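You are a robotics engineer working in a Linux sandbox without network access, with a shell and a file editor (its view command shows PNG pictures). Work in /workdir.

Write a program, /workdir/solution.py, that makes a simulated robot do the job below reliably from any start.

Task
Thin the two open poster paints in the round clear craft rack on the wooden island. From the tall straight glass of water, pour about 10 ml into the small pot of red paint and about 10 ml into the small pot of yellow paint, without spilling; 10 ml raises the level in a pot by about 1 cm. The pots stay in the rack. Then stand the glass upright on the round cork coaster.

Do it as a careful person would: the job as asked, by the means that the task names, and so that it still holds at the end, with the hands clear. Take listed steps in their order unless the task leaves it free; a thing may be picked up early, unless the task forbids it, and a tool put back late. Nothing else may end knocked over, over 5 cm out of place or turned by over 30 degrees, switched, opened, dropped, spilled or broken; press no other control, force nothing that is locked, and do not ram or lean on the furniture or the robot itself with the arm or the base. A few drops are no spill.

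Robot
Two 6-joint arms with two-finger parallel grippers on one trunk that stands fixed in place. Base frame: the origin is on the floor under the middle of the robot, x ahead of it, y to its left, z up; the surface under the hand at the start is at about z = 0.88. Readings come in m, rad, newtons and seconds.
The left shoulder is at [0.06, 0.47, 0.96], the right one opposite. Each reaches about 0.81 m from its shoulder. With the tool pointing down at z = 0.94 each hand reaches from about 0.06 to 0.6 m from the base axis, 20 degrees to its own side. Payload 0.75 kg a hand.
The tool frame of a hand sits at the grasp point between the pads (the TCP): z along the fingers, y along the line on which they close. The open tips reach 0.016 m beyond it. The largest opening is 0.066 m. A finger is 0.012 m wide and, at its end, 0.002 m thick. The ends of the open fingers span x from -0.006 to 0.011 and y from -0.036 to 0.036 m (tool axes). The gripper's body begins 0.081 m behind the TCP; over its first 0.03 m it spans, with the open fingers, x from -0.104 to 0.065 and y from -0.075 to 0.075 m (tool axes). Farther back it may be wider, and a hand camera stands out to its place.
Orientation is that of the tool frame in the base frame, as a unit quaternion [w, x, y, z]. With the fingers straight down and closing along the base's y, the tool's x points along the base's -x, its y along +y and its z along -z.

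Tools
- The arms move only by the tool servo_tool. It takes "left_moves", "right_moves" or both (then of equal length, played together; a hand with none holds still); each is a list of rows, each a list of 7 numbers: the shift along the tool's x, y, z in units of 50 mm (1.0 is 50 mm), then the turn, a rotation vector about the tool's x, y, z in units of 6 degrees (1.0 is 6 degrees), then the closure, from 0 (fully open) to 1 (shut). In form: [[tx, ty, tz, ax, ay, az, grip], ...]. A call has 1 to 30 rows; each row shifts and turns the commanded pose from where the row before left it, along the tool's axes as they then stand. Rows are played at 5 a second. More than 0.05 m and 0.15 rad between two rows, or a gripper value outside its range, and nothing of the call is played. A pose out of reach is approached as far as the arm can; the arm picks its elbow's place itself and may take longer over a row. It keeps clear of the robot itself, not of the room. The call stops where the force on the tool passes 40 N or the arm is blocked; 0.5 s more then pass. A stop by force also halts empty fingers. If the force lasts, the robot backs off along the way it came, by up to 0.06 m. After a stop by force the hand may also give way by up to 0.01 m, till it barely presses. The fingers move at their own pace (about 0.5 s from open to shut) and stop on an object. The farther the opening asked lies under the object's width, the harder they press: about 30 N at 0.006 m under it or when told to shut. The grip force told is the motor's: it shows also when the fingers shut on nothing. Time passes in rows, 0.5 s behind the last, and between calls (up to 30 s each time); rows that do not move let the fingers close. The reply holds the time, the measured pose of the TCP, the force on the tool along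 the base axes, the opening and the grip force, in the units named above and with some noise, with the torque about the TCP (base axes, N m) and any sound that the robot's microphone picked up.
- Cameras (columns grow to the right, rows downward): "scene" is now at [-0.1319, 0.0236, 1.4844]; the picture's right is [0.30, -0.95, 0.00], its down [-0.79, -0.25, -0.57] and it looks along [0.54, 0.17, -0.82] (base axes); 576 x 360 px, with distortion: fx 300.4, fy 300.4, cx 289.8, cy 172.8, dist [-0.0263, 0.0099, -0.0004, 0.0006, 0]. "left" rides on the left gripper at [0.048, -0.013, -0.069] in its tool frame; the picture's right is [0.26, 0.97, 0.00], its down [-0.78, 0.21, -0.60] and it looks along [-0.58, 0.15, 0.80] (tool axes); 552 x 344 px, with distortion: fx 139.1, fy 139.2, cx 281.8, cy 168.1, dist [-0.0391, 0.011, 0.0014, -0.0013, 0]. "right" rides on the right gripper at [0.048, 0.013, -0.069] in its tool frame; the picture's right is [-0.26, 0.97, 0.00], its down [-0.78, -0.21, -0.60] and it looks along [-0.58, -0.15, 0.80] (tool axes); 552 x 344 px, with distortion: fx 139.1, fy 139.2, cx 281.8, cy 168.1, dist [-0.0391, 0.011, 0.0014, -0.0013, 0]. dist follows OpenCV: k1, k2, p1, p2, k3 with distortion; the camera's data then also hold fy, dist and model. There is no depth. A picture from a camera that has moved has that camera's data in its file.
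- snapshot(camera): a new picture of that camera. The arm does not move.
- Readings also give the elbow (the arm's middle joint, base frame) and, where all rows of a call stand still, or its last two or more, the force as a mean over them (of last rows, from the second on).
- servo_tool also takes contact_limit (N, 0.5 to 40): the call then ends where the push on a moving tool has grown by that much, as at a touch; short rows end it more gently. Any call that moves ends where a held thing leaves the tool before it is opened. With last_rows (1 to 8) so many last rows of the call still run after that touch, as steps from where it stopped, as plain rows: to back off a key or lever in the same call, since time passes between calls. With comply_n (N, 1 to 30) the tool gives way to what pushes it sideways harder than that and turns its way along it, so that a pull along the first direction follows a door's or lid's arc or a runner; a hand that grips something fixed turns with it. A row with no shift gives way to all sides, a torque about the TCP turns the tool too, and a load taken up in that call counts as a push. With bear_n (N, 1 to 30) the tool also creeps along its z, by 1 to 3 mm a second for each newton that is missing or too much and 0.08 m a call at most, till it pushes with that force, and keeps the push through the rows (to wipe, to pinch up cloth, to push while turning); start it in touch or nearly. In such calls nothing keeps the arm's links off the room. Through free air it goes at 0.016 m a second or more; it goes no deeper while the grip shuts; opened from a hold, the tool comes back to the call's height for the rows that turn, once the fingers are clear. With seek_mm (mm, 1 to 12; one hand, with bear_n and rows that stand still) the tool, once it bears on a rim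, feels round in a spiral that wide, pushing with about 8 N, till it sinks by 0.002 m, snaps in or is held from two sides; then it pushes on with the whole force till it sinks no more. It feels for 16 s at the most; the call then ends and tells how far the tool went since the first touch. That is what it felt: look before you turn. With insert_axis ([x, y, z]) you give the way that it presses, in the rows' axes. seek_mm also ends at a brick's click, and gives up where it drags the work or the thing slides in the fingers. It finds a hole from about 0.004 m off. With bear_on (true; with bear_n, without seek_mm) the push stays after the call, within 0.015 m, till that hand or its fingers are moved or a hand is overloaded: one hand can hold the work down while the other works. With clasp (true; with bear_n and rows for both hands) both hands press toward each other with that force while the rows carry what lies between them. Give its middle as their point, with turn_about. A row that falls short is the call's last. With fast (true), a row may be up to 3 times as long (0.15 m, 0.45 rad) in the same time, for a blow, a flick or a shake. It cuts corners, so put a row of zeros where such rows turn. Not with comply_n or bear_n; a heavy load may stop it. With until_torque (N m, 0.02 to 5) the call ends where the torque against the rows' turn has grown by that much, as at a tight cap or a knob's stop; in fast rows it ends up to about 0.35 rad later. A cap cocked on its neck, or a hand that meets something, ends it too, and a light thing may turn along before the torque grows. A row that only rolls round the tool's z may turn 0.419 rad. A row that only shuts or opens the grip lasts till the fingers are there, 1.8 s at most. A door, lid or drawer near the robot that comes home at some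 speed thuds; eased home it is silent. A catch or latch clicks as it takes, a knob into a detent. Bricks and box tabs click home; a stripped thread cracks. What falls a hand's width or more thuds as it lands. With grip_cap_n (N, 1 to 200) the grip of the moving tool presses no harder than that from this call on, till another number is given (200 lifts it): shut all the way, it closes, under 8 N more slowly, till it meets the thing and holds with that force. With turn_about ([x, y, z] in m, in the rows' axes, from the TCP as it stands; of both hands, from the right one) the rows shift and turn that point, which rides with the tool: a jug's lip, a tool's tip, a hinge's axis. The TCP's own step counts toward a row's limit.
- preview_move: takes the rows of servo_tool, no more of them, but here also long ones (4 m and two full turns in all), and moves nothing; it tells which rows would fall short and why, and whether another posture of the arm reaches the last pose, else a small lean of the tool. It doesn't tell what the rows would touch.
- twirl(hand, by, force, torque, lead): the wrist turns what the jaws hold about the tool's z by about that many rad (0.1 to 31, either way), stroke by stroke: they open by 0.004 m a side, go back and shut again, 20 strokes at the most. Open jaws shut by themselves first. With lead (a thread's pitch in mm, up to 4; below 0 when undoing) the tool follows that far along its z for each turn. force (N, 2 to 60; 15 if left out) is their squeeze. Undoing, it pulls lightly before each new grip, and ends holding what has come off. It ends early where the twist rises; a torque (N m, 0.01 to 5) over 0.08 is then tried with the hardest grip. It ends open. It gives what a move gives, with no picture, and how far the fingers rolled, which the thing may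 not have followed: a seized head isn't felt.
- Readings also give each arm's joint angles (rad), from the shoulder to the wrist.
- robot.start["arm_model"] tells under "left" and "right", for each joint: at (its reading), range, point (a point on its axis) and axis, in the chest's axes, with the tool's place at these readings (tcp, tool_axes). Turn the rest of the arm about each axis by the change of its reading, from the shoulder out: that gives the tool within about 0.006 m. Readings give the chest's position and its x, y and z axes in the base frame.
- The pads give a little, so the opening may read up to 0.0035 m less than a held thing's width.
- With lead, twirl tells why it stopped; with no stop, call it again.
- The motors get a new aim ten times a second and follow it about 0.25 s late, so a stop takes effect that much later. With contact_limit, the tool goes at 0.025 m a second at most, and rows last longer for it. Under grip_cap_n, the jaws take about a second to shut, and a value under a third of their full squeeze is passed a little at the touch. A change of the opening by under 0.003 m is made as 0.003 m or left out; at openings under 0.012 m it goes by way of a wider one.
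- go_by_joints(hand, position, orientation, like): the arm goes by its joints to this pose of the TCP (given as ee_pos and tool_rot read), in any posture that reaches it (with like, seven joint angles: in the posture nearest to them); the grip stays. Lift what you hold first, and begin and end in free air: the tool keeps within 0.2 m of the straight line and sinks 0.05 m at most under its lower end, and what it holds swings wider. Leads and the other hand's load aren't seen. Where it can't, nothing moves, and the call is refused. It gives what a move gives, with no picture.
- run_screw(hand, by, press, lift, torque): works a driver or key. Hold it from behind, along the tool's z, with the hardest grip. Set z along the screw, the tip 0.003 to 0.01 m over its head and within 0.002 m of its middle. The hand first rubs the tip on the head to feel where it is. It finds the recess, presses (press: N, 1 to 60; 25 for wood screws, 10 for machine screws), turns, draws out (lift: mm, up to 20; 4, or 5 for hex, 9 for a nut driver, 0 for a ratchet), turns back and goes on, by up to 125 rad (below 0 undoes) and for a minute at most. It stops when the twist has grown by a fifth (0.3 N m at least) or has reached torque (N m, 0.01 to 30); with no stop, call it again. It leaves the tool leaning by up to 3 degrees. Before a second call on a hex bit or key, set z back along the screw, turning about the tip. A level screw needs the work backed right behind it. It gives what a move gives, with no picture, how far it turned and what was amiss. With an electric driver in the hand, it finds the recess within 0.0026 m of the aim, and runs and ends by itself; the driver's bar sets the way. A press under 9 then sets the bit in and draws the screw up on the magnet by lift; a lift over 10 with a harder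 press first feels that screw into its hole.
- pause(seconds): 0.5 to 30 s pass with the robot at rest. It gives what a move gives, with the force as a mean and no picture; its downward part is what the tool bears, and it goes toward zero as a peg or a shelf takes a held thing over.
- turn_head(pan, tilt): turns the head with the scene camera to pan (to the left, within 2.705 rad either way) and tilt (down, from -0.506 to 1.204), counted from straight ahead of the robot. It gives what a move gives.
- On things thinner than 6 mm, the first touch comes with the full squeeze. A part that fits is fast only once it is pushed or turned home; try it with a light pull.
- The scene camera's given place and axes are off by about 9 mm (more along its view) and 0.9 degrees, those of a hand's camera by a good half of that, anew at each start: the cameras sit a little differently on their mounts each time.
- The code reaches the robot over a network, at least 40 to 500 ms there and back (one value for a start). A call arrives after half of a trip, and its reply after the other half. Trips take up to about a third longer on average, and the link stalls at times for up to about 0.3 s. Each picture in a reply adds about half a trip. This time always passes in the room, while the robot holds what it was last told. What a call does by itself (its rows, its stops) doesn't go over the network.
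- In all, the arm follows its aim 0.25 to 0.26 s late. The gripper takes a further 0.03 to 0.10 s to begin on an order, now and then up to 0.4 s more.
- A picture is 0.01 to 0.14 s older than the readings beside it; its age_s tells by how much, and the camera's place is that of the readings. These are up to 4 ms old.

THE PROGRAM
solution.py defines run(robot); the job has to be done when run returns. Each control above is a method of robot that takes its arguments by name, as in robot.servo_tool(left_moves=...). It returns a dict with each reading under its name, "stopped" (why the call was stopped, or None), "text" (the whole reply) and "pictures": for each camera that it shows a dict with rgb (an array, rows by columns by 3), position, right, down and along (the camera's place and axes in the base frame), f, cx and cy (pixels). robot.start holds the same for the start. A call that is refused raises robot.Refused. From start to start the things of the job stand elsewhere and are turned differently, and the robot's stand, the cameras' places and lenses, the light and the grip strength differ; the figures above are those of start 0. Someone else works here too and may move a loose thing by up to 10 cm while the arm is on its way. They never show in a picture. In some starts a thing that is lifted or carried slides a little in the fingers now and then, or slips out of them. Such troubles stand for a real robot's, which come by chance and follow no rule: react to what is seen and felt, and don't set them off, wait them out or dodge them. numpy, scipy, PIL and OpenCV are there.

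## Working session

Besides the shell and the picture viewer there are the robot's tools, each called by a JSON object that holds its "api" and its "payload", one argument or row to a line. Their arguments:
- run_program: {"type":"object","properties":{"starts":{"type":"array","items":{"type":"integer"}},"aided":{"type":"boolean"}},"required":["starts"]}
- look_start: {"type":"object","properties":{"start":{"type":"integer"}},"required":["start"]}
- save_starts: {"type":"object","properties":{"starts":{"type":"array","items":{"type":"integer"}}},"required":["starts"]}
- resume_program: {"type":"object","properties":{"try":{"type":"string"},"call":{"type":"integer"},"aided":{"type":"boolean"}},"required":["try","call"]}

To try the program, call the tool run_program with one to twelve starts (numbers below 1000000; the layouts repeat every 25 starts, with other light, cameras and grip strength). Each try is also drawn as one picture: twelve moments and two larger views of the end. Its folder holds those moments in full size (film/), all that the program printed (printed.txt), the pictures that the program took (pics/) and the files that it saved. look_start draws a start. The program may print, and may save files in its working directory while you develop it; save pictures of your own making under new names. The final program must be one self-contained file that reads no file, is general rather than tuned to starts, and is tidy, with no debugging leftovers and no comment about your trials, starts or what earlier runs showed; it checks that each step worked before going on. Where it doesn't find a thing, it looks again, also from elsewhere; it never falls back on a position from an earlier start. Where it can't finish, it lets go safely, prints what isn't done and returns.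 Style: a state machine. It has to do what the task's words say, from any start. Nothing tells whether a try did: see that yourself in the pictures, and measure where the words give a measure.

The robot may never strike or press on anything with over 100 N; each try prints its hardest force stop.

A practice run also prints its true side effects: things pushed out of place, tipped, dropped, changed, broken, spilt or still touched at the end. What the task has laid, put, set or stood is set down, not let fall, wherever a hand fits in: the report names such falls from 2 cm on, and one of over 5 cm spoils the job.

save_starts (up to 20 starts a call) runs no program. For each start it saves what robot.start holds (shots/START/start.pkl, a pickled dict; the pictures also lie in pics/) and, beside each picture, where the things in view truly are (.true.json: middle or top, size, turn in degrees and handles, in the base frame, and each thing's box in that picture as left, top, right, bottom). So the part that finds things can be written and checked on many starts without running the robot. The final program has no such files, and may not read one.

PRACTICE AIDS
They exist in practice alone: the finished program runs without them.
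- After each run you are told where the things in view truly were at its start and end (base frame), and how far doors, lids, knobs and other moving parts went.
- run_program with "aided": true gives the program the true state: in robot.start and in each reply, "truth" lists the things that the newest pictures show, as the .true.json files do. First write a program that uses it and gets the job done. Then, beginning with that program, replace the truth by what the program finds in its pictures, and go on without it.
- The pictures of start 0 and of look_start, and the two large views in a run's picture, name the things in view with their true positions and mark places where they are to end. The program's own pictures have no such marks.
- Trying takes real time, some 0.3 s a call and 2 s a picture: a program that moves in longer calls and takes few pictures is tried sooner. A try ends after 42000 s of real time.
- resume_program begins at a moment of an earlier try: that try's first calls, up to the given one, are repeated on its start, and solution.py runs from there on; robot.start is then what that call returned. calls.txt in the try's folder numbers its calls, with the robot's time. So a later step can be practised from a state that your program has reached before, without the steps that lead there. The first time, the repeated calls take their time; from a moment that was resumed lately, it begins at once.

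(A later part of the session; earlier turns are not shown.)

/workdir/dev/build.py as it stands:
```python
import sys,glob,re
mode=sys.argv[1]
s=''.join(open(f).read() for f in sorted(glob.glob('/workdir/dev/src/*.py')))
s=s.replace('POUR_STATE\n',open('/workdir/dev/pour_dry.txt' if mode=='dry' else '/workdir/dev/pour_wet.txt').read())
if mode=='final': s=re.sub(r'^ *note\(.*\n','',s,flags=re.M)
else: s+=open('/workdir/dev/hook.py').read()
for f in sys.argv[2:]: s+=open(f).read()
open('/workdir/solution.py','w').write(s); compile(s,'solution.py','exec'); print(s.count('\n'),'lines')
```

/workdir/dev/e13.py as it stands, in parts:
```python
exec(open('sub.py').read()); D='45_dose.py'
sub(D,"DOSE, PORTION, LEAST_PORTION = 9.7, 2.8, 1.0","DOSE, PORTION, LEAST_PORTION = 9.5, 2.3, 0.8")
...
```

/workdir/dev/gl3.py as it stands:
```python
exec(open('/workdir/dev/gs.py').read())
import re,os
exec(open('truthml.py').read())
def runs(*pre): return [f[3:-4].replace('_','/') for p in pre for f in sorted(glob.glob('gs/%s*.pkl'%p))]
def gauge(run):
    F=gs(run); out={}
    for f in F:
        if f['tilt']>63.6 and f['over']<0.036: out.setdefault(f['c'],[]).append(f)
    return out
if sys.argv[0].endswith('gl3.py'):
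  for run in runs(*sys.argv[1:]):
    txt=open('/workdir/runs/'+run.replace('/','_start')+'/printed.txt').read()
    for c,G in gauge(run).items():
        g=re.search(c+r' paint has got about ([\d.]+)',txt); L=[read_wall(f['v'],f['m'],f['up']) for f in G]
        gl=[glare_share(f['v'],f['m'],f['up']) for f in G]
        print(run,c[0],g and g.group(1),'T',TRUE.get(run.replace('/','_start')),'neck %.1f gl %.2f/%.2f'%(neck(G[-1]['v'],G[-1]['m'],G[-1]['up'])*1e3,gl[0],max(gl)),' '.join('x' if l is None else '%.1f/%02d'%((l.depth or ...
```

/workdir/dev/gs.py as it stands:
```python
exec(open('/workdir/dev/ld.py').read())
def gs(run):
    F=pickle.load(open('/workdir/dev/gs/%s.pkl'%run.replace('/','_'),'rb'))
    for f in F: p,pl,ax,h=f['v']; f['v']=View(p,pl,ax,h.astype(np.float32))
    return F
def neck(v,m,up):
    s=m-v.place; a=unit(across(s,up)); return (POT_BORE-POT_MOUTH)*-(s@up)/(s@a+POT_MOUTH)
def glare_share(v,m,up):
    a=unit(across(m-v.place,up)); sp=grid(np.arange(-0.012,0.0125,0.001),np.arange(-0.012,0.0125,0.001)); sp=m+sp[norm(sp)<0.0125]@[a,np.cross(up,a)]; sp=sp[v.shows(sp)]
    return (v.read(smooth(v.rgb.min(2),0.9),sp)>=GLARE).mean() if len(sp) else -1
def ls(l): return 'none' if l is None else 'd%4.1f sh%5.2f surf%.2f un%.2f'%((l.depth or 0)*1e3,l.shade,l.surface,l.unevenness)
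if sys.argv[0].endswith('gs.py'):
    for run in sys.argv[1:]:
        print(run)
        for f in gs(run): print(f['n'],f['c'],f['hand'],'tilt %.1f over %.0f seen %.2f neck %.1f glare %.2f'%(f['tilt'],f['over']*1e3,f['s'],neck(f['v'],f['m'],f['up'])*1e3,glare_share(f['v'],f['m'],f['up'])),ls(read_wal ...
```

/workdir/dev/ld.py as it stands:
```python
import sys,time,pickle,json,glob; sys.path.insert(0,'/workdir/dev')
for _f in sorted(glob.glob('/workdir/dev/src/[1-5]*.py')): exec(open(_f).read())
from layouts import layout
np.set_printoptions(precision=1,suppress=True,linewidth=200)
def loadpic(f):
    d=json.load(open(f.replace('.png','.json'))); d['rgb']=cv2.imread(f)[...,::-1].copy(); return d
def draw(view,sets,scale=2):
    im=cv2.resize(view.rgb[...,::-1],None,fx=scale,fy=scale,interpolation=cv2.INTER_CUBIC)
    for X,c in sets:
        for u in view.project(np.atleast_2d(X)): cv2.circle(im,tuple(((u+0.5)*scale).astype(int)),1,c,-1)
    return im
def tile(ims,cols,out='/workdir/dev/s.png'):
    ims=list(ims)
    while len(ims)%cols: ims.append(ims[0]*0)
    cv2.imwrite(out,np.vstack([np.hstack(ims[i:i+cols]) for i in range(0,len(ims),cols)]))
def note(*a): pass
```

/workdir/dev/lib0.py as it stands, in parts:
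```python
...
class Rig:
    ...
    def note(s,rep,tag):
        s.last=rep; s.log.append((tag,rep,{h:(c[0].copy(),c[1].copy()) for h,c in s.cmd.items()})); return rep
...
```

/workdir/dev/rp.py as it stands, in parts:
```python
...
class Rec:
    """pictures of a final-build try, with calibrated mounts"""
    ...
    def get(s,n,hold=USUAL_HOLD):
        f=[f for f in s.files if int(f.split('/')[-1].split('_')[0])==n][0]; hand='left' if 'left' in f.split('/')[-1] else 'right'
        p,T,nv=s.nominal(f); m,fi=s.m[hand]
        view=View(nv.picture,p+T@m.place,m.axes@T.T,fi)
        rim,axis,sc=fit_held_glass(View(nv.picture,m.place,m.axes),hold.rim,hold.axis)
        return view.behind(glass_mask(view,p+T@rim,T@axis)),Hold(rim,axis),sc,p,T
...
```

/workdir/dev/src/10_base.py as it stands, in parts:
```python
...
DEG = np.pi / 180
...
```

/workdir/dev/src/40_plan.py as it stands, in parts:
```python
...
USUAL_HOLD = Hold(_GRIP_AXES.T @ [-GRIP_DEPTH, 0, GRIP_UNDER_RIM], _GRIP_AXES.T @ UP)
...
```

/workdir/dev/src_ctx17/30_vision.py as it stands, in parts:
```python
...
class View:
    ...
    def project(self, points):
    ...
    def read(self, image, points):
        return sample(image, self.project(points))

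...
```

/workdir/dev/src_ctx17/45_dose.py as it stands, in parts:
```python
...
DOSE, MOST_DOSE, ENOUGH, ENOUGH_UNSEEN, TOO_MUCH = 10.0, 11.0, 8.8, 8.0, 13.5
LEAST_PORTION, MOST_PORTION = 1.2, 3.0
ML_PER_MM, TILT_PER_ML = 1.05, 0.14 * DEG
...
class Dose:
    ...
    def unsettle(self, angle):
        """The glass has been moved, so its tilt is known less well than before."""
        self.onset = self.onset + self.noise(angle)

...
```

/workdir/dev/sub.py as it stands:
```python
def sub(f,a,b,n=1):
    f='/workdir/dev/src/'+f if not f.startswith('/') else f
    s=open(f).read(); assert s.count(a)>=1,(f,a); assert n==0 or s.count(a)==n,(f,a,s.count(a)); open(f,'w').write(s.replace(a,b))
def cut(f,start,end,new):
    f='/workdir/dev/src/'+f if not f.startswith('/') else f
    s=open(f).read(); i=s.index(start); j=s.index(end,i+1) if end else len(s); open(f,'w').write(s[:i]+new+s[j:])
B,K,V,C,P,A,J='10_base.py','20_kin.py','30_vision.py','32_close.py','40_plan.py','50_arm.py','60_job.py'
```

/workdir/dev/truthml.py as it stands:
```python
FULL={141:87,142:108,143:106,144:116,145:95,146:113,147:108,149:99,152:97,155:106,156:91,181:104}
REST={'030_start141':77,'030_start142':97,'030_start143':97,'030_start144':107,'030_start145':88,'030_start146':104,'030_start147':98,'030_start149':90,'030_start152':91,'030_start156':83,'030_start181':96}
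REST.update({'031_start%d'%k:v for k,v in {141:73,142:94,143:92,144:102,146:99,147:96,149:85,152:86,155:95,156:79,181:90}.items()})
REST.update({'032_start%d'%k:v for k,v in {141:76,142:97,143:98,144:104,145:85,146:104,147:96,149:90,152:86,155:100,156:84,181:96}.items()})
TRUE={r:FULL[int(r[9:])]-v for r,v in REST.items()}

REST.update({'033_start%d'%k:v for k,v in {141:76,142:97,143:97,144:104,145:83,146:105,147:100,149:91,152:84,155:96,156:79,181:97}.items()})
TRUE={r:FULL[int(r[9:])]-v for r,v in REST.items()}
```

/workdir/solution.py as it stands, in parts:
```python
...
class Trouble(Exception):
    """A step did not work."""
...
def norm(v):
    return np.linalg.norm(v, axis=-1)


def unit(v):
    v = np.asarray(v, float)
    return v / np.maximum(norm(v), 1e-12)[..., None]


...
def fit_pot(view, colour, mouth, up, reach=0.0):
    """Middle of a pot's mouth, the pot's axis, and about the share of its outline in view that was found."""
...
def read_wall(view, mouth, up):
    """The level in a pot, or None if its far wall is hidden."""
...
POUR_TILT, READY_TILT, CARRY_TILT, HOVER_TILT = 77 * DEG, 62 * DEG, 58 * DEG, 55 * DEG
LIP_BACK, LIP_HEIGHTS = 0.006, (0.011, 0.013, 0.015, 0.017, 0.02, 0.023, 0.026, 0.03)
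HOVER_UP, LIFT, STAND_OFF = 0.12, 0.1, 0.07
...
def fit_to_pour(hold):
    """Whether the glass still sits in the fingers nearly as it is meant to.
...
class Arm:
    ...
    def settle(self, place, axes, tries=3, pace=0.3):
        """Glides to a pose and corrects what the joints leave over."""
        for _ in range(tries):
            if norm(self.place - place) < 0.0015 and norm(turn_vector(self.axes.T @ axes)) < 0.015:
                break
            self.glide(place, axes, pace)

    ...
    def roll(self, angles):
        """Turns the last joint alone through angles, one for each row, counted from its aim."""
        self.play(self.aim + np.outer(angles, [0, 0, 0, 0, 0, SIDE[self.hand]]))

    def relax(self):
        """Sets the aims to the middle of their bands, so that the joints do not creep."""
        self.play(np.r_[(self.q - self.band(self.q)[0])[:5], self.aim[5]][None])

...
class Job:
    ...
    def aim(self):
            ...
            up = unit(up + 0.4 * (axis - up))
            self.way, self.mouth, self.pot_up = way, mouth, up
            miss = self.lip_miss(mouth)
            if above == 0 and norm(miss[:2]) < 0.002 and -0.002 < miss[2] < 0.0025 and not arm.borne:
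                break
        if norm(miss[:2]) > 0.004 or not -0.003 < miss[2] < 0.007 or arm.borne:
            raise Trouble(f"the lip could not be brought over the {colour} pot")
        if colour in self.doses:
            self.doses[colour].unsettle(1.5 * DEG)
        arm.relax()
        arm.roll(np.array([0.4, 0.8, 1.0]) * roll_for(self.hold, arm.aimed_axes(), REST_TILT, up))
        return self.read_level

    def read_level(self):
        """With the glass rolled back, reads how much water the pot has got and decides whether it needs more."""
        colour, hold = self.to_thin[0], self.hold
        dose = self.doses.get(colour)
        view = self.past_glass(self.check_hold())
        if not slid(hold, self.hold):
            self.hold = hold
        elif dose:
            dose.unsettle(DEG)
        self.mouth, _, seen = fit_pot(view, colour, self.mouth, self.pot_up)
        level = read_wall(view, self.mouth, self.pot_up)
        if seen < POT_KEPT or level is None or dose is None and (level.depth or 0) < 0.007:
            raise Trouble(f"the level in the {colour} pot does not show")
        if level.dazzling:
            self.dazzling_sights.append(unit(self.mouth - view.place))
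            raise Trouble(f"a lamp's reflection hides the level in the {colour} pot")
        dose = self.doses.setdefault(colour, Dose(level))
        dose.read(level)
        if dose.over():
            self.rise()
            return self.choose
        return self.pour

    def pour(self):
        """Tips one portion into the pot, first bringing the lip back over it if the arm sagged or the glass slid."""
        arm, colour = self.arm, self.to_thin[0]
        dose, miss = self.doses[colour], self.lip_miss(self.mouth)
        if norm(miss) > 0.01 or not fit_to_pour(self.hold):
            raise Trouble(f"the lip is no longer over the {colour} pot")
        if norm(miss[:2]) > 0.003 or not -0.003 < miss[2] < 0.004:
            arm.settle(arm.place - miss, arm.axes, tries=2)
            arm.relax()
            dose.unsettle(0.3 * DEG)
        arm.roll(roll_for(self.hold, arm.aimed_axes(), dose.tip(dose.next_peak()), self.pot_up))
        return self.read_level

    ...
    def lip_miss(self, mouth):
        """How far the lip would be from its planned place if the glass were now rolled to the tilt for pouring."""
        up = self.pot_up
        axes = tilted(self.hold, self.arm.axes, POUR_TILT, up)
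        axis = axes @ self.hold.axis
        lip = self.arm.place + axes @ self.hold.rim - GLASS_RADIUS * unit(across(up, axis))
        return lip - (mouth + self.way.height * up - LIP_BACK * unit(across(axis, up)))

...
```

```bash
cd /workdir/dev; cat > holds.py <<'E'
import sys; a=sys.argv[1:]; sys.argv=['x']
exec(open('/workdir/dev/gl3.py').read()); exec(open('/workdir/dev/rp.py').read())
np.set_printoptions(precision=0,suppress=True,linewidth=200)
print(USUAL_HOLD.rim*1e3,USUAL_HOLD.axis/DEG)
def one(run):
    r=Rec(run); s=run
    for c,G in gauge(run).items():
        f=G[len(G)//2]; v,h,sc,p,T=r.get(f['n']); u=v.project(f['m'][None])[0]; m=r.m[f['hand']][0]
        s+=' | %s %s v%3.0f rim %s ax %s pot %s cam %s'%(c[0],f['hand'][0],u[1],h.rim*1e3,h.axis[1:]/DEG,(f['m']-p)@T*1e3,m.place*1e3)
    return s
if __name__=='__main__':
    from multiprocessing import Pool
    for s in Pool(2).imap(one,runs(*a)): print(s)
E
python holds.py 058
```

```text
[ 39.   0. -11.] [ 56.   0. -12.]
058/246 | r l v 34 rim [ 43.  -0. -11.] ax [  0. -13.] pot [ 41. -52.   3.] cam [ 42. -10. -68.] | y r v 62 rim [ 39.   1. -11.] ax [  0. -13.] pot [35. 53. -0.] cam [ 45.   7. -67.]
058/247 | r l v104 rim [ 37.  -1. -12.] ax [ -0. -13.] pot [ 31. -54.  -1.] cam [ 54. -17. -72.] | y r v 80 rim [ 33.  -0. -17.] ax [ -1. -17.] pot [31. 55. -1.] cam [ 46.  13. -65.]
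058/248 | r r v 32 rim [ 40.   0. -12.] ax [ -0. -12.] pot [33. 57. -4.] cam [ 37.   7. -60.] | y r v 33 rim [ 39.   0. -13.] ax [ -0. -13.] pot [35. 54. -0.] cam [ 37.   7. -60.]
058/249 | r l v 91 rim [ 34.  -0. -17.] ax [  0. -16.] pot [ 31. -50.  -2.] cam [ 47. -17. -65.] | y l v 87 rim [ 34.  -1. -20.] ax [ -0. -18.] pot [ 31. -53.  -4.] cam [ 47. -17. -65.]
058/250 | r l v 87 rim [ 36.   0. -16.] ax [  1. -16.] pot [ 34. -50.  -2.] cam [ 49. -18. -68.] | y r v 94 rim [ 34.  -0. -19.] ax [ -2. -18.] pot [ 29.  48. -10.] cam [ 46.   7. -55.]
058/251 | r l v 86 rim [ 37.  -0. -13.] ax [  0. -14.] pot [ 36. -49.  -0.] cam [ 52. -13. -71.] | y r v 92 rim [ 36.  -0. -17.] ax [ -1. -15.] pot [32. 53. -6.] cam [ 51.   9. -71.]
058/252 | r l v 63 rim [ 37.  -0. -14.] ax [ -0. -12.] pot [ 32. -51.   2.] cam [ 42.  -4. -62.]
058/253 | r l v 76 rim [ 38.   0. -15.] ax [  1. -16.] pot [ 37. -50.   0.] cam [ 50. -11. -66.] | y r v104 rim [ 36.   0. -17.] ax [ -0. -15.] pot [29. 50. -3.] cam [ 54.  13. -74.]
058/254 | r r v 40 rim [ 39.   1. -14.] ax [ -0. -12.] pot [33. 58. -6.] cam [ 39.  10. -61.] | y r v 44 rim [ 38.   0. -16.] ax [ -1. -15.] pot [35. 52. -2.] cam [ 39.  10. -61.]
058/255 | r l v 91 rim [ 36.  -1. -15.] ax [ -0. -14.] pot [ 33. -48.   2.] cam [ 51. -19. -78.] | y r v 58 rim [41. -3. -8.] ax [ -2. -12.] pot [39. 50. -0.] cam [ 46.   5. -74.]
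058/256 | r l v 69 rim [ 44.  -1. -14.] ax [ -1. -12.] pot [ 40. -51.  -1.] cam [ 49. -17. -64.] | y r v 62 rim [ 39.   0. -14.] ax [  0. -12.] pot [35. 51. -1.] cam [ 44.  11. -65.]
058/257 | r r v 81 rim [ 38.   0. -11.] ax [  0. -12.] pot [30. 58. -1.] cam [ 47.  12. -69.] | y r v 74 rim [ 38.   0. -11.] ax [ -0. -13.] pot [35. 50.  0.] cam [ 47.  12. -69.]
```

```bash
cd /workdir/dev; python - <<'E'
exec(open('sub.py').read())
W='/workdir/dev/pour_wet.txt'
sub(P,"(0.011, 0.013, 0.015,","(0.012, 0.0135, 0.015,")
sub(J,"unsettle(1.5 * DEG)","unsettle(2.5 * DEG)")
sub('45_dose.py',"MOST_PORTION = 1.2, 3.0","MOST_PORTION = 0.8, 3.0")
sub(W,'''        """With the glass rolled back, reads how much water the pot has got and decides whether it needs more."""
        colour, hold = self.to_thin[0], self.hold
''','''        """With the glass rolled back, reads how much water the pot has got and decides whether it needs more.

        A partly hidden pot shows its direction far better than its distance, so its known height is kept.
        """
        colour, hold, up = self.to_thin[0], self.hold, self.pot_up
''')
sub(W,'''        self.mouth, _, seen = fit_pot(view, colour, self.mouth, self.pot_up)
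        note("gauge", self.mouth * 1e3, self.pot_up[:2] / DEG, seen)
        level = read_wall(view, self.mouth, self.pot_up)
''','''        mouth, _, seen = fit_pot(view, colour, self.mouth, up)
        note("gauge", mouth * 1e3, self.pot_up[:2] / DEG, seen)
        level, sight = read_wall(view, mouth, up), unit(mouth - view.place)
        self.mouth = mouth + sight * ((self.mouth - mouth) @ up) / (sight @ up)
''')
sub(W,"self.dazzling_sights.append(unit(self.mouth - view.place))","self.dazzling_sights.append(sight)")
cut(W,"        dose, miss = self.doses[colour]","        arm.roll(",'''        dose = self.doses[colour]
        for last in (False, False, False, True):
            miss = self.lip_miss(self.mouth)
            if norm(miss) > 0.01 or not fit_to_pour(self.hold):
                raise Trouble(f"the lip is no longer over the {colour} pot")
            if last or norm(miss[:2]) < 0.003 and -0.003 < miss[2] < 0.004:
                break
            arm.settle(arm.place - miss, arm.axes, tries=2)
            arm.relax()
            dose.unsettle(0.5 * DEG)
''')
E
python build.py final; python lint.py; diff solution_058.py ../solution.py; cp ../solution.py solution_065.py
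```

```text
1775 lines
unused run
attr __doc__
attr __doc__
attr __doc__
attr __doc__
Counter()
[]
667c667
< LIP_BACK, LIP_HEIGHTS = 0.006, (0.011, 0.013, 0.015, 0.017, 0.02, 0.023, 0.026, 0.03)
---
> LIP_BACK, LIP_HEIGHTS = 0.006, (0.012, 0.0135, 0.015, 0.017, 0.02, 0.023, 0.026, 0.03)
935c935
< LEAST_PORTION, MOST_PORTION = 1.2, 3.0
---
> LEAST_PORTION, MOST_PORTION = 0.8, 3.0
1352c1352
<             self.doses[colour].unsettle(1.5 * DEG)
---
>             self.doses[colour].unsettle(2.5 * DEG)
1358,1359c1358,1362
<         """With the glass rolled back, reads how much water the pot has got and decides whether it needs more."""
<         colour, hold = self.to_thin[0], self.hold
---
>         """With the glass rolled back, reads how much water the pot has got and decides whether it needs more.
> 
>         A partly hidden pot shows its direction far better than its distance, so its known height is kept.
>         """
>         colour, hold, up = self.to_thin[0], self.hold, self.pot_up
1366,1367c1369,1371
<         self.mouth, _, seen = fit_pot(view, colour, self.mouth, self.pot_up)
<         level = read_wall(view, self.mouth, self.pot_up)
---
>         mouth, _, seen = fit_pot(view, colour, self.mouth, up)
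>         level, sight = read_wall(view, mouth, up), unit(mouth - view.place)
>         self.mouth = mouth + sight * ((self.mouth - mouth) @ up) / (sight @ up)
1371c1375
<             self.dazzling_sights.append(unit(self.mouth - view.place))
---
>             self.dazzling_sights.append(sight)
1383,1386c1387,1393
<         dose, miss = self.doses[colour], self.lip_miss(self.mouth)
<         if norm(miss) > 0.01 or not fit_to_pour(self.hold):
<             raise Trouble(f"the lip is no longer over the {colour} pot")
<         if norm(miss[:2]) > 0.003 or not -0.003 < miss[2] < 0.004:
---
>         dose = self.doses[colour]
>         for last in (False, False, False, True):
>             miss = self.lip_miss(self.mouth)
>             if norm(miss) > 0.01 or not fit_to_pour(self.hold):
>                 raise Trouble(f"the lip is no longer over the {colour} pot")
>             if last or norm(miss[:2]) < 0.003 and -0.003 < miss[2] < 0.004:
>                 break
1389c1396
<             dose.unsettle(0.3 * DEG)
---
>             dose.unsettle(0.5 * DEG)
```

{"api": "run_program", "payload": {
  "starts": [258,259,260,261,262,263,264,265,266,267,268,269]
}}

```text
start 258: the program ran to its end; ended at 246 s after 128 calls; force stops 0; side effects: none; picture: runs/065_start258/film.png
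truly, at the start (base frame, m): tall glass middle [0.365, -0.331, 0.955], turned -114.0 degrees; poster paint pot middle [0.328, -0.031, 0.92], turned -90.0 degrees; poster paint pot middle [0.343, -0.169, 0.92], turned -90.0 degrees; coaster middle [0.518, -0.376, 0.883], turned -148.0 degrees; art brush middle [0.415, -0.206, 0.967], turned -90.0 degrees; wooden craft stick middle [0.393, -0.162, 0.983], turned -90.0 degrees; wooden craft stick middle [0.404, -0.163, 0.983], turned -90.0 degrees; wooden craft stick middle [0.415, -0.164, 0.984], turned -90.0 degrees; wooden craft stick middle [0.426, -0.164, 0.984], turned -90.0 degrees; paint pot lid middle [0.319, -0.126, 0.951], turned -90.0 degrees; glue cap middle [0.45, -0.108, 1.023], turned -90.0 degrees; green pencil middle [0.46, -0.146, 0.971], turned -90.0 degrees; paint pot lid middle [0.36, -0.109, 0.951], turned -90.0 degrees; green pencil middle [0.474, -0.151, 0.968], turned -90.0 degrees; glue cap middle [0.42, -0.069, 1.029], turned -90.0 degrees; poster paint pot middle [0.319, -0.126, 0.92], turned -90.0 degrees
truly, at the end (base frame, m): tall glass middle [0.517, -0.374, 0.961], turned -41.0 degrees; poster paint pot middle [0.328, -0.031, 0.92], turned -90.0 degrees; poster paint pot middle [0.343, -0.169, 0.92], turned -90.0 degrees; coaster middle [0.518, -0.376, 0.883], turned -148.0 degrees; art brush middle [0.415, -0.206, 0.967], turned -90.0 degrees; paint pot lid middle [0.3, 0.31, 0.886], turned -90.0 degrees; wooden craft stick middle [0.404, -0.163, 0.983], turned -90.0 degrees; wooden craft stick middle [0.393, -0.162, 0.982], turned -90.0 degrees; wooden craft stick middle [0.415, -0.164, 0.984], turned -90.0 degrees; wooden craft stick middle [0.426, -0.164, 0.984], turned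 -90.0 degrees; paint pot lid middle [0.3, 0.25, 0.886], turned -90.0 degrees; glue cap middle [0.45, -0.108, 1.023], turned -90.0 degrees; green pencil middle [0.46, -0.146, 0.971], turned -90.0 degrees; green pencil middle [0.474, -0.151, 0.968], turned -90.0 degrees
truly, parts that move: craft turntable turns from 0 (shut) to 360 (open) degrees: -0 at the start, -0 to -0 on the way, -0 at the end
The red paint has got about 9.6 ml.
The yellow paint has got about 9.5 ml.
Both paints are thinned; the glass is on the coaster.

start 259: the program did not end by itself; ended at 7 s after 4 calls; force stops 0; side effects: none; picture: runs/065_start259/film.png
truly, at the start (base frame, m): tall glass middle [0.483, -0.159, 0.955], turned -110.0 degrees; poster paint pot middle [0.335, 0.108, 0.92], turned -90.0 degrees; poster paint pot middle [0.35, -0.03, 0.92], turned -90.0 degrees; coaster middle [0.599, -0.369, 0.883], turned 61.0 degrees; art brush middle [0.422, -0.067, 0.967], turned -90.0 degrees; wooden craft stick middle [0.4, -0.023, 0.983], turned -90.0 degrees; wooden craft stick middle [0.411, -0.024, 0.983], turned -90.0 degrees; wooden craft stick middle [0.422, -0.025, 0.984], turned -90.0 degrees; wooden craft stick middle [0.433, -0.025, 0.984], turned -90.0 degrees; paint pot lid middle [0.35, 0.31, 0.886], turned -90.0 degrees; paint pot lid middle [0.326, 0.013, 0.951], turned -90.0 degrees; paint pot lid middle [0.367, 0.03, 0.951], turned -90.0 degrees; poster paint pot middle [0.326, 0.013, 0.92], turned -90.0 degrees; glue cap middle [0.457, 0.031, 1.023], turned -90.0 degrees; paint pot lid middle [0.35, 0.25, 0.886], turned -90.0 degrees; green pencil middle [0.467, -0.007, 0.971], turned -90.0 degrees
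truly, at the end (base frame, m): tall glass middle [0.483, -0.159, 0.955], turned -110.0 degrees; poster paint pot middle [0.335, 0.108, 0.92], turned -90.0 degrees; poster paint pot middle [0.35, -0.03, 0.92], turned -90.0 degrees; coaster middle [0.599, -0.369, 0.883], turned 61.0 degrees; paint pot lid middle [0.35, 0.31, 0.886], turned -90.0 degrees; glue cap middle [0.421, 0.138, 1.029], turned -90.0 degrees; paint pot lid middle [0.35, 0.25, 0.886], turned -90.0 degrees

start 260: the program ran to its end; ended at 426 s after 237 calls; force stops 0; side effects: none; picture: runs/065_start260/film.png
truly, at the start (base frame, m): tall glass middle [0.437, -0.053, 0.955], turned 92.0 degrees; poster paint pot middle [0.393, 0.208, 0.92], turned -90.0 degrees; poster paint pot middle [0.408, 0.07, 0.92], turned -90.0 degrees; coaster middle [0.598, -0.169, 0.883], turned 24.0 degrees; paint pot lid middle [0.384, 0.113, 0.951], turned -90.0 degrees; paint pot lid middle [0.377, 0.16, 0.951], turned -90.0 degrees; paint pot lid middle [0.425, 0.13, 0.951], turned -90.0 degrees; wooden craft stick middle [0.458, 0.077, 0.983], turned -90.0 degrees; glue cap middle [0.485, 0.17, 1.029], turned -90.0 degrees; poster paint pot middle [0.384, 0.113, 0.92], turned -90.0 degrees; poster paint pot middle [0.377, 0.16, 0.92], turned -90.0 degrees; wooden craft stick middle [0.469, 0.076, 0.983], turned -90.0 degrees; wooden craft stick middle [0.48, 0.075, 0.984], turned -90.0 degrees; glue cap middle [0.479, 0.238, 1.029], turned -90.0 degrees; wooden craft stick middle [0.491, 0.075, 0.984], turned -90.0 degrees; glue cap middle [0.515, 0.131, 1.023], turned -90.0 degrees
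truly, at the end (base frame, m): tall glass middle [0.59, -0.178, 0.961], turned 5.0 degrees; poster paint pot middle [0.393, 0.208, 0.92], turned -90.0 degrees; poster paint pot middle [0.408, 0.07, 0.92], turned -90.0 degrees; coaster middle [0.598, -0.17, 0.883], turned 24.0 degrees; glue cap middle [0.479, 0.238, 1.029], turned -90.0 degrees; paint pot lid middle [0.4, 0.41, 0.886], turned -90.0 degrees; paint pot lid middle [0.4, 0.35, 0.886], turned -90.0 degrees; glue cap middle [0.485, 0.17, 1.029], turned -90.0 degrees; craft glue bottle middle [0.479, 0.238, 0.954], turned -90.0 degrees; paint pot lid middle [0.377, 0.16, 0.951], turned -90.0 degrees; glue cap middle [0.515, 0.131, 1.023], turned -90.0 degrees
truly, parts that move: craft turntable turns from 0 (shut) to 360 (open) degrees: -0 at the start, -0 to -0 on the way, -0 at the end
The red paint has got about 9.6 ml.
The yellow paint has got about 10.0 ml.
Both paints are thinned; the glass is on the coaster.

start 261: the program ran to its end; ended at 256 s after 138 calls; force stops 0; side effects: none; picture: runs/065_start261/film.png
truly, at the start (base frame, m): tall glass middle [0.484, -0.294, 0.955], turned 134.0 degrees; poster paint pot middle [0.422, 0.058, 0.92], turned -90.0 degrees; poster paint pot middle [0.437, -0.08, 0.92], turned -90.0 degrees; coaster middle [0.698, -0.268, 0.883], turned 28.0 degrees; art brush middle [0.509, -0.117, 0.967], turned -90.0 degrees; wooden craft stick middle [0.487, -0.073, 0.983], turned -90.0 degrees; wooden craft stick middle [0.498, -0.074, 0.983], turned -90.0 degrees; paint pot lid middle [0.413, -0.037, 0.951], turned -90.0 degrees; paint pot lid middle [0.3, 0.26, 0.886], turned -90.0 degrees; wooden craft stick middle [0.509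, -0.075, 0.984], turned -90.0 degrees; wooden craft stick middle [0.52, -0.075, 0.984], turned -90.0 degrees; poster paint pot middle [0.413, -0.037, 0.92], turned -90.0 degrees; paint pot lid middle [0.454, -0.02, 0.951], turned -90.0 degrees; paint pot lid middle [0.406, 0.01, 0.951], turned -90.0 degrees; paint pot lid middle [0.3, 0.2, 0.886], turned -90.0 degrees; glue cap middle [0.544, -0.019, 1.023], turned -90.0 degrees
truly, at the end (base frame, m): tall glass middle [0.696, -0.268, 0.961], turned -162.0 degrees; poster paint pot middle [0.422, 0.058, 0.92], turned -90.0 degrees; poster paint pot middle [0.437, -0.08, 0.92], turned -90.0 degrees; coaster middle [0.698, -0.268, 0.883], turned 28.0 degrees; paint pot lid middle [0.3, 0.26, 0.886], turned -90.0 degrees
truly, parts that move: craft turntable turns from 0 (shut) to 360 (open) degrees: -0 at the start, -0 to -0 on the way, -0 at the end
take: the glass may have been moved
The red paint has got about 9.4 ml.
The yellow paint has got about 10.1 ml.
Both paints are thinned; the glass is on the coaster.

start 262: the program ran to its end; ended at 404 s after 188 calls; force stops 0; side effects: none; picture: runs/065_start262/film.png
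truly, at the start (base frame, m): tall glass middle [0.297, -0.317, 0.955], turned -170.0 degrees; poster paint pot middle [0.328, -0.001, 0.92], turned -90.0 degrees; poster paint pot middle [0.343, -0.139, 0.92], turned -90.0 degrees; coaster middle [0.462, -0.392, 0.883], turned -79.0 degrees; art brush middle [0.415, -0.176, 0.967], turned -90.0 degrees; wooden craft stick middle [0.393, -0.132, 0.983], turned -90.0 degrees; wooden craft stick middle [0.404, -0.133, 0.983], turned -90.0 degrees; wooden craft stick middle [0.415, -0.134, 0.984], turned -90.0 degrees; wooden craft stick middle [0.426, -0.134, 0.984], turned -90.0 degrees; paint pot lid middle [0.3, 0.31, 0.886], turned -90.0 degrees; paint pot lid middle [0.319, -0.096, 0.951], turned -90.0 degrees; green pencil middle [0.46, -0.116, 0.971], turned -90.0 degrees; glue cap middle [0.45, -0.078, 1.023], turned -90.0 degrees; green pencil middle [0.474, -0.121, 0.968], turned -90.0 degrees; paint pot lid middle [0.36, -0.079, 0.951], turned -90.0 degrees; poster paint pot middle [0.319, -0.096, 0.92], turned -90.0 degrees
truly, at the end (base frame, m): tall glass middle [0.464, -0.395, 0.961], turned -76.0 degrees; poster paint pot middle [0.328, -0.001, 0.92], turned -90.0 degrees; poster paint pot middle [0.343, -0.139, 0.92], turned -90.0 degrees; coaster middle [0.463, -0.392, 0.883], turned -79.0 degrees; paint pot lid middle [0.3, 0.31, 0.886], turned -90.0 degrees; art brush middle [0.415, -0.176, 0.967], turned -90.0 degrees; paint pot lid middle [0.3, 0.25, 0.886], turned -90.0 degrees; wooden craft stick middle [0.404, -0.133, 0.983], turned -90.0 degrees; wooden craft stick middle [0.393, -0.132, 0.982], turned -90.0 degrees; wooden craft stick middle [0.415, -0.134, 0.984], turned -90.0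 degrees; wooden craft stick middle [0.426, -0.134, 0.984], turned -90.0 degrees
truly, parts that move: craft turntable turns from 0 (shut) to 360 (open) degrees: -0 at the start, -0 to -0 on the way, -0 at the end
The glass slid in the fingers and is put back.
The glass slid in the fingers and is put back.
The red paint has got about 9.6 ml.
The yellow paint has got about 10.3 ml.
Both paints are thinned; the glass is on the coaster.

start 263: the program ran to its end; ended at 369 s after 220 calls; force stops 0; side effects: none; picture: runs/065_start263/film.png
truly, at the start (base frame, m): tall glass middle [0.379, -0.195, 0.955], turned 18.0 degrees; poster paint pot middle [0.424, 0.158, 0.92], turned -90.0 degrees; poster paint pot middle [0.439, 0.02, 0.92], turned -90.0 degrees; coaster middle [0.634, -0.211, 0.883], turned -128.0 degrees; paint pot lid middle [0.3, 0.36, 0.886], turned -90.0 degrees; paint pot lid middle [0.3, 0.3, 0.886], turned -90.0 degrees; art brush middle [0.511, -0.017, 0.967], turned -90.0 degrees; wooden craft stick middle [0.489, 0.027, 0.983], turned -90.0 degrees; wooden craft stick middle [0.5, 0.026, 0.983], turned -90.0 degrees; paint pot lid middle [0.415, 0.063, 0.951], turned -90.0 degrees; wooden craft stick middle [0.511, 0.025, 0.984], turned -90.0 degrees; wooden craft stick middle [0.522, 0.025, 0.984], turned -90.0 degrees; poster paint pot middle [0.415, 0.063, 0.92], turned -90.0 degrees; glue cap middle [0.51, 0.188, 1.029], turned -90.0 degrees; paint pot lid middle [0.457, 0.08, 0.951], turned -90.0 degrees; paint pot lid middle [0.408, 0.11, 0.951], turned -90.0 degrees
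truly, at the end (base frame, m): tall glass middle [0.633, -0.208, 0.961], turned -22.0 degrees; poster paint pot middle [0.424, 0.158, 0.92], turned -90.0 degrees; poster paint pot middle [0.439, 0.02, 0.92], turned -90.0 degrees; coaster middle [0.634, -0.211, 0.883], turned -128.0 degrees; paint pot lid middle [0.3, 0.36, 0.886], turned -90.0 degrees; glue cap middle [0.51, 0.188, 1.029], turned -90.0 degrees; paint pot lid middle [0.3, 0.3, 0.886], turned -90.0 degrees; craft glue bottle middle [0.51, 0.188, 0.954], turned -90.0 degrees; glue cap middle [0.516, 0.12, 1.029], turned -90.0 degrees
truly, parts that move: craft turntable turns from 0 (shut) to 360 (open) degrees: -0 at the start, -0 to -0 on the way, -0 at the end
The red paint has got about 8.8 ml.
The yellow paint has got about 9.1 ml.
Both paints are thinned; the glass is on the coaster.

start 264: the program ran to its end; ended at 324 s after 175 calls; force stops 0; side effects: none; picture: runs/065_start264/film.png
truly, at the start (base frame, m): tall glass middle [0.408, -0.128, 0.955], turned -22.0 degrees; poster paint pot middle [0.43, 0.116, 0.92], turned -94.0 degrees; poster paint pot middle [0.443, -0.032, 0.92], turned -90.0 degrees; coaster middle [0.634, -0.225, 0.883], turned 166.0 degrees; paint pot lid middle [0.419, 0.011, 0.951], turned -90.0 degrees; wooden craft stick middle [0.493, -0.025, 0.983], turned -90.0 degrees; paint pot lid middle [0.4, 0.36, 0.886], turned -90.0 degrees; paint pot lid middle [0.412, 0.058, 0.951], turned -90.0 degrees; wooden craft stick middle [0.504, -0.026, 0.983], turned -90.0 degrees; poster paint pot middle [0.419, 0.011, 0.92], turned -90.0 degrees; art brush middle [0.515, -0.069, 0.967], turned -90.0 degrees; paint pot lid middle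 [0.46, 0.028, 0.951], turned -90.0 degrees; wooden craft stick middle [0.515, -0.027, 0.984], turned -90.0 degrees; wooden craft stick middle [0.526, -0.027, 0.984], turned -90.0 degrees; poster paint pot middle [0.412, 0.058, 0.92], turned -90.0 degrees; paint pot lid middle [0.4, 0.3, 0.886], turned -90.0 degrees
truly, at the end (base frame, m): tall glass middle [0.631, -0.228, 0.961], turned -73.0 degrees; poster paint pot middle [0.43, 0.116, 0.92], turned -94.0 degrees; poster paint pot middle [0.443, -0.032, 0.92], turned -90.0 degrees; coaster middle [0.634, -0.225, 0.883], turned 166.0 degrees; paint pot lid middle [0.4, 0.36, 0.886], turned -90.0 degrees; paint pot lid middle [0.4, 0.3, 0.886], turned -90.0 degrees; glue cap middle [0.514, 0.136, 1.029], turned -90.0 degrees
truly, parts that move: craft turntable turns from 0 (shut) to 360 (open) degrees: -0 at the start, -0 to -0 on the way, -0 at the end
The red paint has got about 9.5 ml.
The yellow paint has got about 9.3 ml.
Both paints are thinned; the glass is on the coaster.

start 265: the program ran to its end; ended at 455 s after 227 calls; force stops 0; side effects: none; picture: runs/065_start265/film.png
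truly, at the start (base frame, m): tall glass middle [0.409, -0.142, 0.955], turned 58.0 degrees; poster paint pot middle [0.339, 0.158, 0.92], turned -90.0 degrees; poster paint pot middle [0.354, 0.02, 0.92], turned -90.0 degrees; coaster middle [0.623, -0.194, 0.883], turned 147.0 degrees; paint pot lid middle [0.323, 0.11, 0.951], turned -90.0 degrees; glue cap middle [0.431, 0.12, 1.029], turned -90.0 degrees; paint pot lid middle [0.33, 0.063, 0.951], turned -90.0 degrees; glue cap middle [0.425, 0.188, 1.029], turned -90.0 degrees; paint pot lid middle [0.371, 0.08, 0.951], turned -90.0 degrees; wooden craft stick middle [0.404, 0.027, 0.983], turned -90.0 degrees; glue cap middle [0.461, 0.081, 1.023], turned -90.0 degrees; wooden craft stick middle [0.415, 0.026, 0.983], turned -90.0 degrees; poster paint pot middle [0.323, 0.11, 0.92], turned -90.0 degrees; wooden craft stick middle [0.426, 0.025, 0.984], turned -90.0 degrees; poster paint pot middle [0.33, 0.063, 0.92], turned -90.0 degrees; wooden craft stick middle [0.437, 0.025, 0.984], turned -90.0 degrees
truly, at the end (base frame, m): tall glass middle [0.623, -0.194, 0.961], turned 18.0 degrees; poster paint pot middle [0.339, 0.158, 0.92], turned -90.0 degrees; poster paint pot middle [0.354, 0.02, 0.92], turned -90.0 degrees; coaster middle [0.625, -0.193, 0.883], turned 147.0 degrees; glue cap middle [0.425, 0.188, 1.029], turned -90.0 degrees; paint pot lid middle [0.35, 0.36, 0.886], turned -90.0 degrees; paint pot lid middle [0.35, 0.3, 0.886], turned -90.0 degrees; craft glue bottle middle [0.425, 0.188, 0.954], turned -90.0 degrees; glue cap middle [0.431, 0.12, 1.029], turned -90.0 degrees
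truly, parts that move: craft turntable turns from 0 (shut) to 360 (open) degrees: -0 at the start, -0 to -0 on the way, -0 at the end
The red paint has got about 9.4 ml.
The yellow paint has got about 9.4 ml.
Both paints are thinned; the glass is on the coaster.

start 266: the program ran to its end; ended at 463 s after 232 calls; force stops 21, the hardest at 40 N; side effects: highball is still touched; picture: runs/065_start266/film.png
truly, at the start (base frame, m): tall glass middle [0.36, -0.232, 0.955], turned -8.0 degrees; poster paint pot middle [0.432, 0.108, 0.92], turned -90.0 degrees; poster paint pot middle [0.447, -0.03, 0.92], turned -90.0 degrees; coaster middle [0.714, -0.278, 0.883], turned -136.0 degrees; art brush middle [0.519, -0.067, 0.967], turned -90.0 degrees; paint pot lid middle [0.423, 0.013, 0.951], turned -90.0 degrees; wooden craft stick middle [0.497, -0.023, 0.983], turned -90.0 degrees; paint pot lid middle [0.35, 0.31, 0.886], turned -90.0 degrees; wooden craft stick middle [0.508, -0.024, 0.983], turned -90.0 degrees; wooden craft stick middle [0.519, -0.025, 0.984], turned -90.0 degrees; wooden craft stick middle [0.53, -0.025, 0.984], turned -90.0 degrees; poster paint pot middle [0.423, 0.013, 0.92], turned -90.0 degrees; paint pot lid middle [0.465, 0.03, 0.951], turned -90.0 degrees; paint pot lid middle [0.416, 0.06, 0.951], turned -90.0 degrees; paint pot lid middle [0.35, 0.25, 0.886], turned -90.0 degrees; poster paint pot middle [0.465, 0.03, 0.92], turned -90.0 degrees
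truly, at the end (base frame, m): tall glass middle [0.698, -0.286, 1.037], turned -88.0 degrees; poster paint pot middle [0.432, 0.108, 0.92], turned -90.0 degrees; poster paint pot middle [0.447, -0.03, 0.92], turned -90.0 degrees; coaster middle [0.714, -0.278, 0.883], turned -136.0 degrees; champagne flute middle [0.852, -0.177, 1.023], turned -90.0 degrees; champagne flute middle [0.953, -0.115, 1.023], turned -90.0 degrees; art brush middle [0.519, -0.067, 0.967], turned -90.0 degrees; green pencil middle [0.578, -0.012, 0.968], turned -90.0 degrees; green pencil middle [0.564, -0.007, 0.971], turned -90.0 degrees; wooden craft stick middle [0.53, -0.025, 0.984], turned -90.0 degrees; wooden craft stick middle [0.519, -0.025, 0.984], turned -90.0 degrees; wooden craft stick middle [0.508, -0.024, 0.983], turned -90.0 degrees; wooden craft stick middle [0.497, -0.023, 0.982], turned -90.0 degrees; glue cap middle [0.554, 0.031, 1.023], turned -90.0 degrees; paper glue bottle middle [0.554, 0.031, 0.953], turned -90.0 degrees; craft turntable middle [0.538, 0.044, 0.928], turned to -0.0 degrees (shut 0.0, open 360.0)
truly, parts that move: craft turntable turns from 0 (shut) to 360 (open) degrees: -0 at the start, -0 to -0 on the way, -0 at the end
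; the commanded pose is now the measured one
set_on_coaster: the right arm was stopped: stopped in row 4 (right hand): the force on the tool passed its limit at 40 N (the readings are from after the stop); the commanded pose is now the measured one
set_on_coaster: the right arm was stopped: stopped in row 4 (right hand): the force on the tool passed its limit at 40 N (the readings are from after the stop); the commanded pose is now the measured one
recover: the right arm was stopped: stopped in row 4 (right hand): the force on the tool passed its limit at 40 N (the readings are from after the stop); the commanded pose is now the measured one
set_on_coaster: the right arm was stopped: stopped in row 3 (right hand): the force on the tool passed its limit at 40 N (the readings are from after the stop); the commanded pose is now the measured one
set_on_coaster: the right arm was stopped: stopped in row 4 (right hand): the force on the tool passed its limit at 40 N (the readings are from after the stop); the commanded pose is now the measured one
set_on_coaster: the right arm was stopped: stopped in row 4 (right hand): the force on the tool passed its limit at 40 N (the readings are from after the stop); the commanded pose is now the measured one
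set_on_coaster: the right arm was stopped: stopped in row 4 (right hand): the force on the tool passed its limit at 40 N (the readings are from after the stop); the commanded pose is now the measured one
recover: the right arm was stopped: stopped in row 5 (right hand): the force on the tool passed its limit at 40 N (the readings are from after the stop); the commanded pose is now the measured one
set_on_coaster: the right arm was stopped: stopped in row 5 (right hand): the force on the tool passed its limit at 40 N (the readings are from after the stop); the commanded pose is now the measured one
give_up: the right arm was stopped: stopped in row 4 (right hand): the force on the tool passed its limit at 40 N (the readings are from after the stop); the commanded pose is now the measured one
give_up: the right arm was stopped: stopped in row 4 (right hand): the force on the tool passed its limit at 40 N (the readings are from after the stop); the commanded pose is now the measured one
give_up: the right arm was stopped: stopped in row 5 (right hand): the force on the tool passed its limit at 40 N (the readings are from after the stop); the commanded pose is now the measured one
Not done: the glass is not on the coaster

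start 267: the program ran to its end; ended at 397 s after 222 calls; force stops 0; side effects: none; picture: runs/065_start267/film.png
truly, at the start (base frame, m): tall glass middle [0.349, -0.183, 0.955], turned 106.0 degrees; poster paint pot middle [0.374, 0.215, 0.92], turned 1.0 degrees; poster paint pot middle [0.36, 0.07, 0.92], turned -90.0 degrees; coaster middle [0.5, -0.088, 0.883], turned -95.0 degrees; paint pot lid middle [0.336, 0.113, 0.951], turned -90.0 degrees; paint pot lid middle [0.329, 0.16, 0.951], turned -90.0 degrees; wooden craft stick middle [0.41, 0.077, 0.983], turned -90.0 degrees; glue cap middle [0.437, 0.17, 1.029], turned -90.0 degrees; paint pot lid middle [0.377, 0.13, 0.951], turned -90.0 degrees; wooden craft stick middle [0.421, 0.076, 0.983], turned -90.0 degrees; wooden craft stick middle [0.432, 0.075, 0.984], turned -90.0 degrees; glue cap middle [0.467, 0.131, 1.023], turned -90.0 degrees; poster paint pot middle [0.336, 0.113, 0.92], turned -90.0 degrees; wooden craft stick middle [0.443, 0.075, 0.984], turned -90.0 degrees; glue cap middle [0.431, 0.238, 1.029], turned -90.0 degrees; poster paint pot middle [0.329, 0.16, 0.92], turned -90.0 degrees
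truly, at the end (base frame, m): tall glass middle [0.504, -0.086, 0.961], turned 57.0 degrees; poster paint pot middle [0.374, 0.215, 0.92], turned 1.0 degrees; poster paint pot middle [0.36, 0.07, 0.92], turned -90.0 degrees; coaster middle [0.501, -0.087, 0.883], turned -95.0 degrees; glue cap middle [0.431, 0.238, 1.029], turned -90.0 degrees; paint pot lid middle [0.35, 0.41, 0.886], turned -90.0 degrees; paint pot lid middle [0.35, 0.35, 0.886], turned -90.0 degrees; glue cap middle [0.437, 0.17, 1.029], turned -90.0 degrees; craft glue bottle middle [0.431, 0.238, 0.954], turned -90.0 degrees; glue cap middle [0.467, 0.131, 1.023], turned -90.0 degrees; paint pot lid middle [0.329, 0.16, 0.951], turned -90.0 degrees; tacky glue bottle middle [0.437, 0.17, 0.956], turned -90.0 degrees
truly, parts that move: craft turntable turns from 0 (shut) to 360 (open) degrees: -0 at the start, -0 to -0 on the way, -0 at the end
The red paint has got about 9.6 ml.
The yellow paint has got about 10.1 ml.
Both paints are thinned; the glass is on the coaster.

start 268: the program ran to its end; ended at 238 s after 123 calls; force stops 0; side effects: none; picture: runs/065_start268/film.png
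truly, at the start (base frame, m): tall glass middle [0.361, -0.31, 0.955], turned 104.0 degrees; poster paint pot middle [0.378, 0.015, 0.92], turned -90.0 degrees; poster paint pot middle [0.393, -0.123, 0.92], turned -90.0 degrees; coaster middle [0.6, -0.347, 0.883], turned -179.0 degrees; art brush middle [0.465, -0.16, 0.967], turned -90.0 degrees; wooden craft stick middle [0.443, -0.116, 0.983], turned -90.0 degrees; wooden craft stick middle [0.454, -0.117, 0.983], turned -90.0 degrees; wooden craft stick middle [0.465, -0.118, 0.984], turned -90.0 degrees; wooden craft stick middle [0.476, -0.118, 0.984], turned -90.0 degrees; paint pot lid middle [0.369, -0.08, 0.951], turned -90.0 degrees; paint pot lid middle [0.35, 0.31, 0.886], turned -90.0 degrees; paint pot lid middle [0.41, -0.063, 0.951], turned -90.0 degrees; poster paint pot middle [0.369, -0.08, 0.92], turned -90.0 degrees; paint pot lid middle [0.362, -0.033, 0.951], turned -90.0 degrees; glue cap middle [0.5, -0.062, 1.023], turned -90.0 degrees; green pencil middle [0.51, -0.1, 0.971], turned -90.0 degrees
truly, at the end (base frame, m): tall glass middle [0.6, -0.345, 0.961], turned -171.0 degrees; poster paint pot middle [0.378, 0.015, 0.92], turned -90.0 degrees; poster paint pot middle [0.393, -0.123, 0.92], turned -90.0 degrees; coaster middle [0.6, -0.347, 0.883], turned -179.0 degrees; paint pot lid middle [0.35, 0.31, 0.886], turned -90.0 degrees; paint pot lid middle [0.35, 0.25, 0.886], turned -90.0 degrees; art brush middle [0.465, -0.16, 0.967], turned -90.0 degrees
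truly, parts that move: craft turntable turns from 0 (shut) to 360 (open) degrees: -0 at the start, -0 to -0 on the way, -0 at the end
The red paint has got about 9.5 ml.
The yellow paint has got about 10.3 ml.
Both paints are thinned; the glass is on the coaster.

start 269: the program ran to its end; ended at 1354 s after 675 calls; force stops 0; side effects: none; picture: runs/065_start269/film.png
truly, at the start (base frame, m): tall glass middle [0.362, -0.16, 0.955], turned 89.0 degrees; poster paint pot middle [0.438, 0.058, 0.92], turned -90.0 degrees; poster paint pot middle [0.453, -0.08, 0.92], turned -90.0 degrees; coaster middle [0.63, -0.269, 0.883], turned -96.0 degrees; paint pot lid middle [0.422, 0.01, 0.951], turned -90.0 degrees; paint pot lid middle [0.429, -0.037, 0.951], turned -90.0 degrees; glue cap middle [0.524, 0.088, 1.029], turned -90.0 degrees; poster paint pot middle [0.422, 0.01, 0.92], turned -90.0 degrees; glue cap middle [0.53, 0.02, 1.029], turned -90.0 degrees; paint pot lid middle [0.47, -0.02, 0.951], turned -90.0 degrees; paint pot lid middle [0.3, 0.2, 0.886], turned -90.0 degrees; poster paint pot middle [0.429, -0.037, 0.92], turned -90.0 degrees; wooden craft stick middle [0.503, -0.073, 0.983], turned -90.0 degrees; poster paint pot middle [0.47, -0.02, 0.92], turned -90.0 degrees; art brush middle [0.525, -0.117, 0.967], turned -90.0 degrees; wooden craft stick middle [0.514, -0.074, 0.983], turned -90.0 degrees
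truly, at the end (base frame, m): tall glass middle [0.632, -0.267, 0.961], turned -145.0 degrees; poster paint pot middle [0.438, 0.058, 0.92], turned -90.0 degrees; poster paint pot middle [0.453, -0.08, 0.92], turned -90.0 degrees; coaster middle [0.63, -0.269, 0.883], turned -96.0 degrees; paint pot lid middle [0.3, 0.26, 0.886], turned -90.0 degrees
truly, parts that move: craft turntable turns from 0 (shut) to 360 (open) degrees: -0 at the start, -0 to -0 on the way, -0 at the end
take: the glass is not between the fingers
take: the glass is not between the fingers
take: the glass is not between the fingers
take: the glass is not between the fingers
take: the glass is not between the fingers
take: the glass is not between the fingers
take: the glass is not between the fingers
take: the glass is not between the fingers
The glass slid in the fingers and is put back.
take: the glass is not between the fingers
take: the glass is not between the fingers
take: the glass is not between the fingers
take: the glass is not between the fingers
take: the glass is not between the fingers
The red paint has got about 9.0 ml.
The yellow paint has got about 10.4 ml.
Both paints are thinned; the glass is on the coaster.
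```

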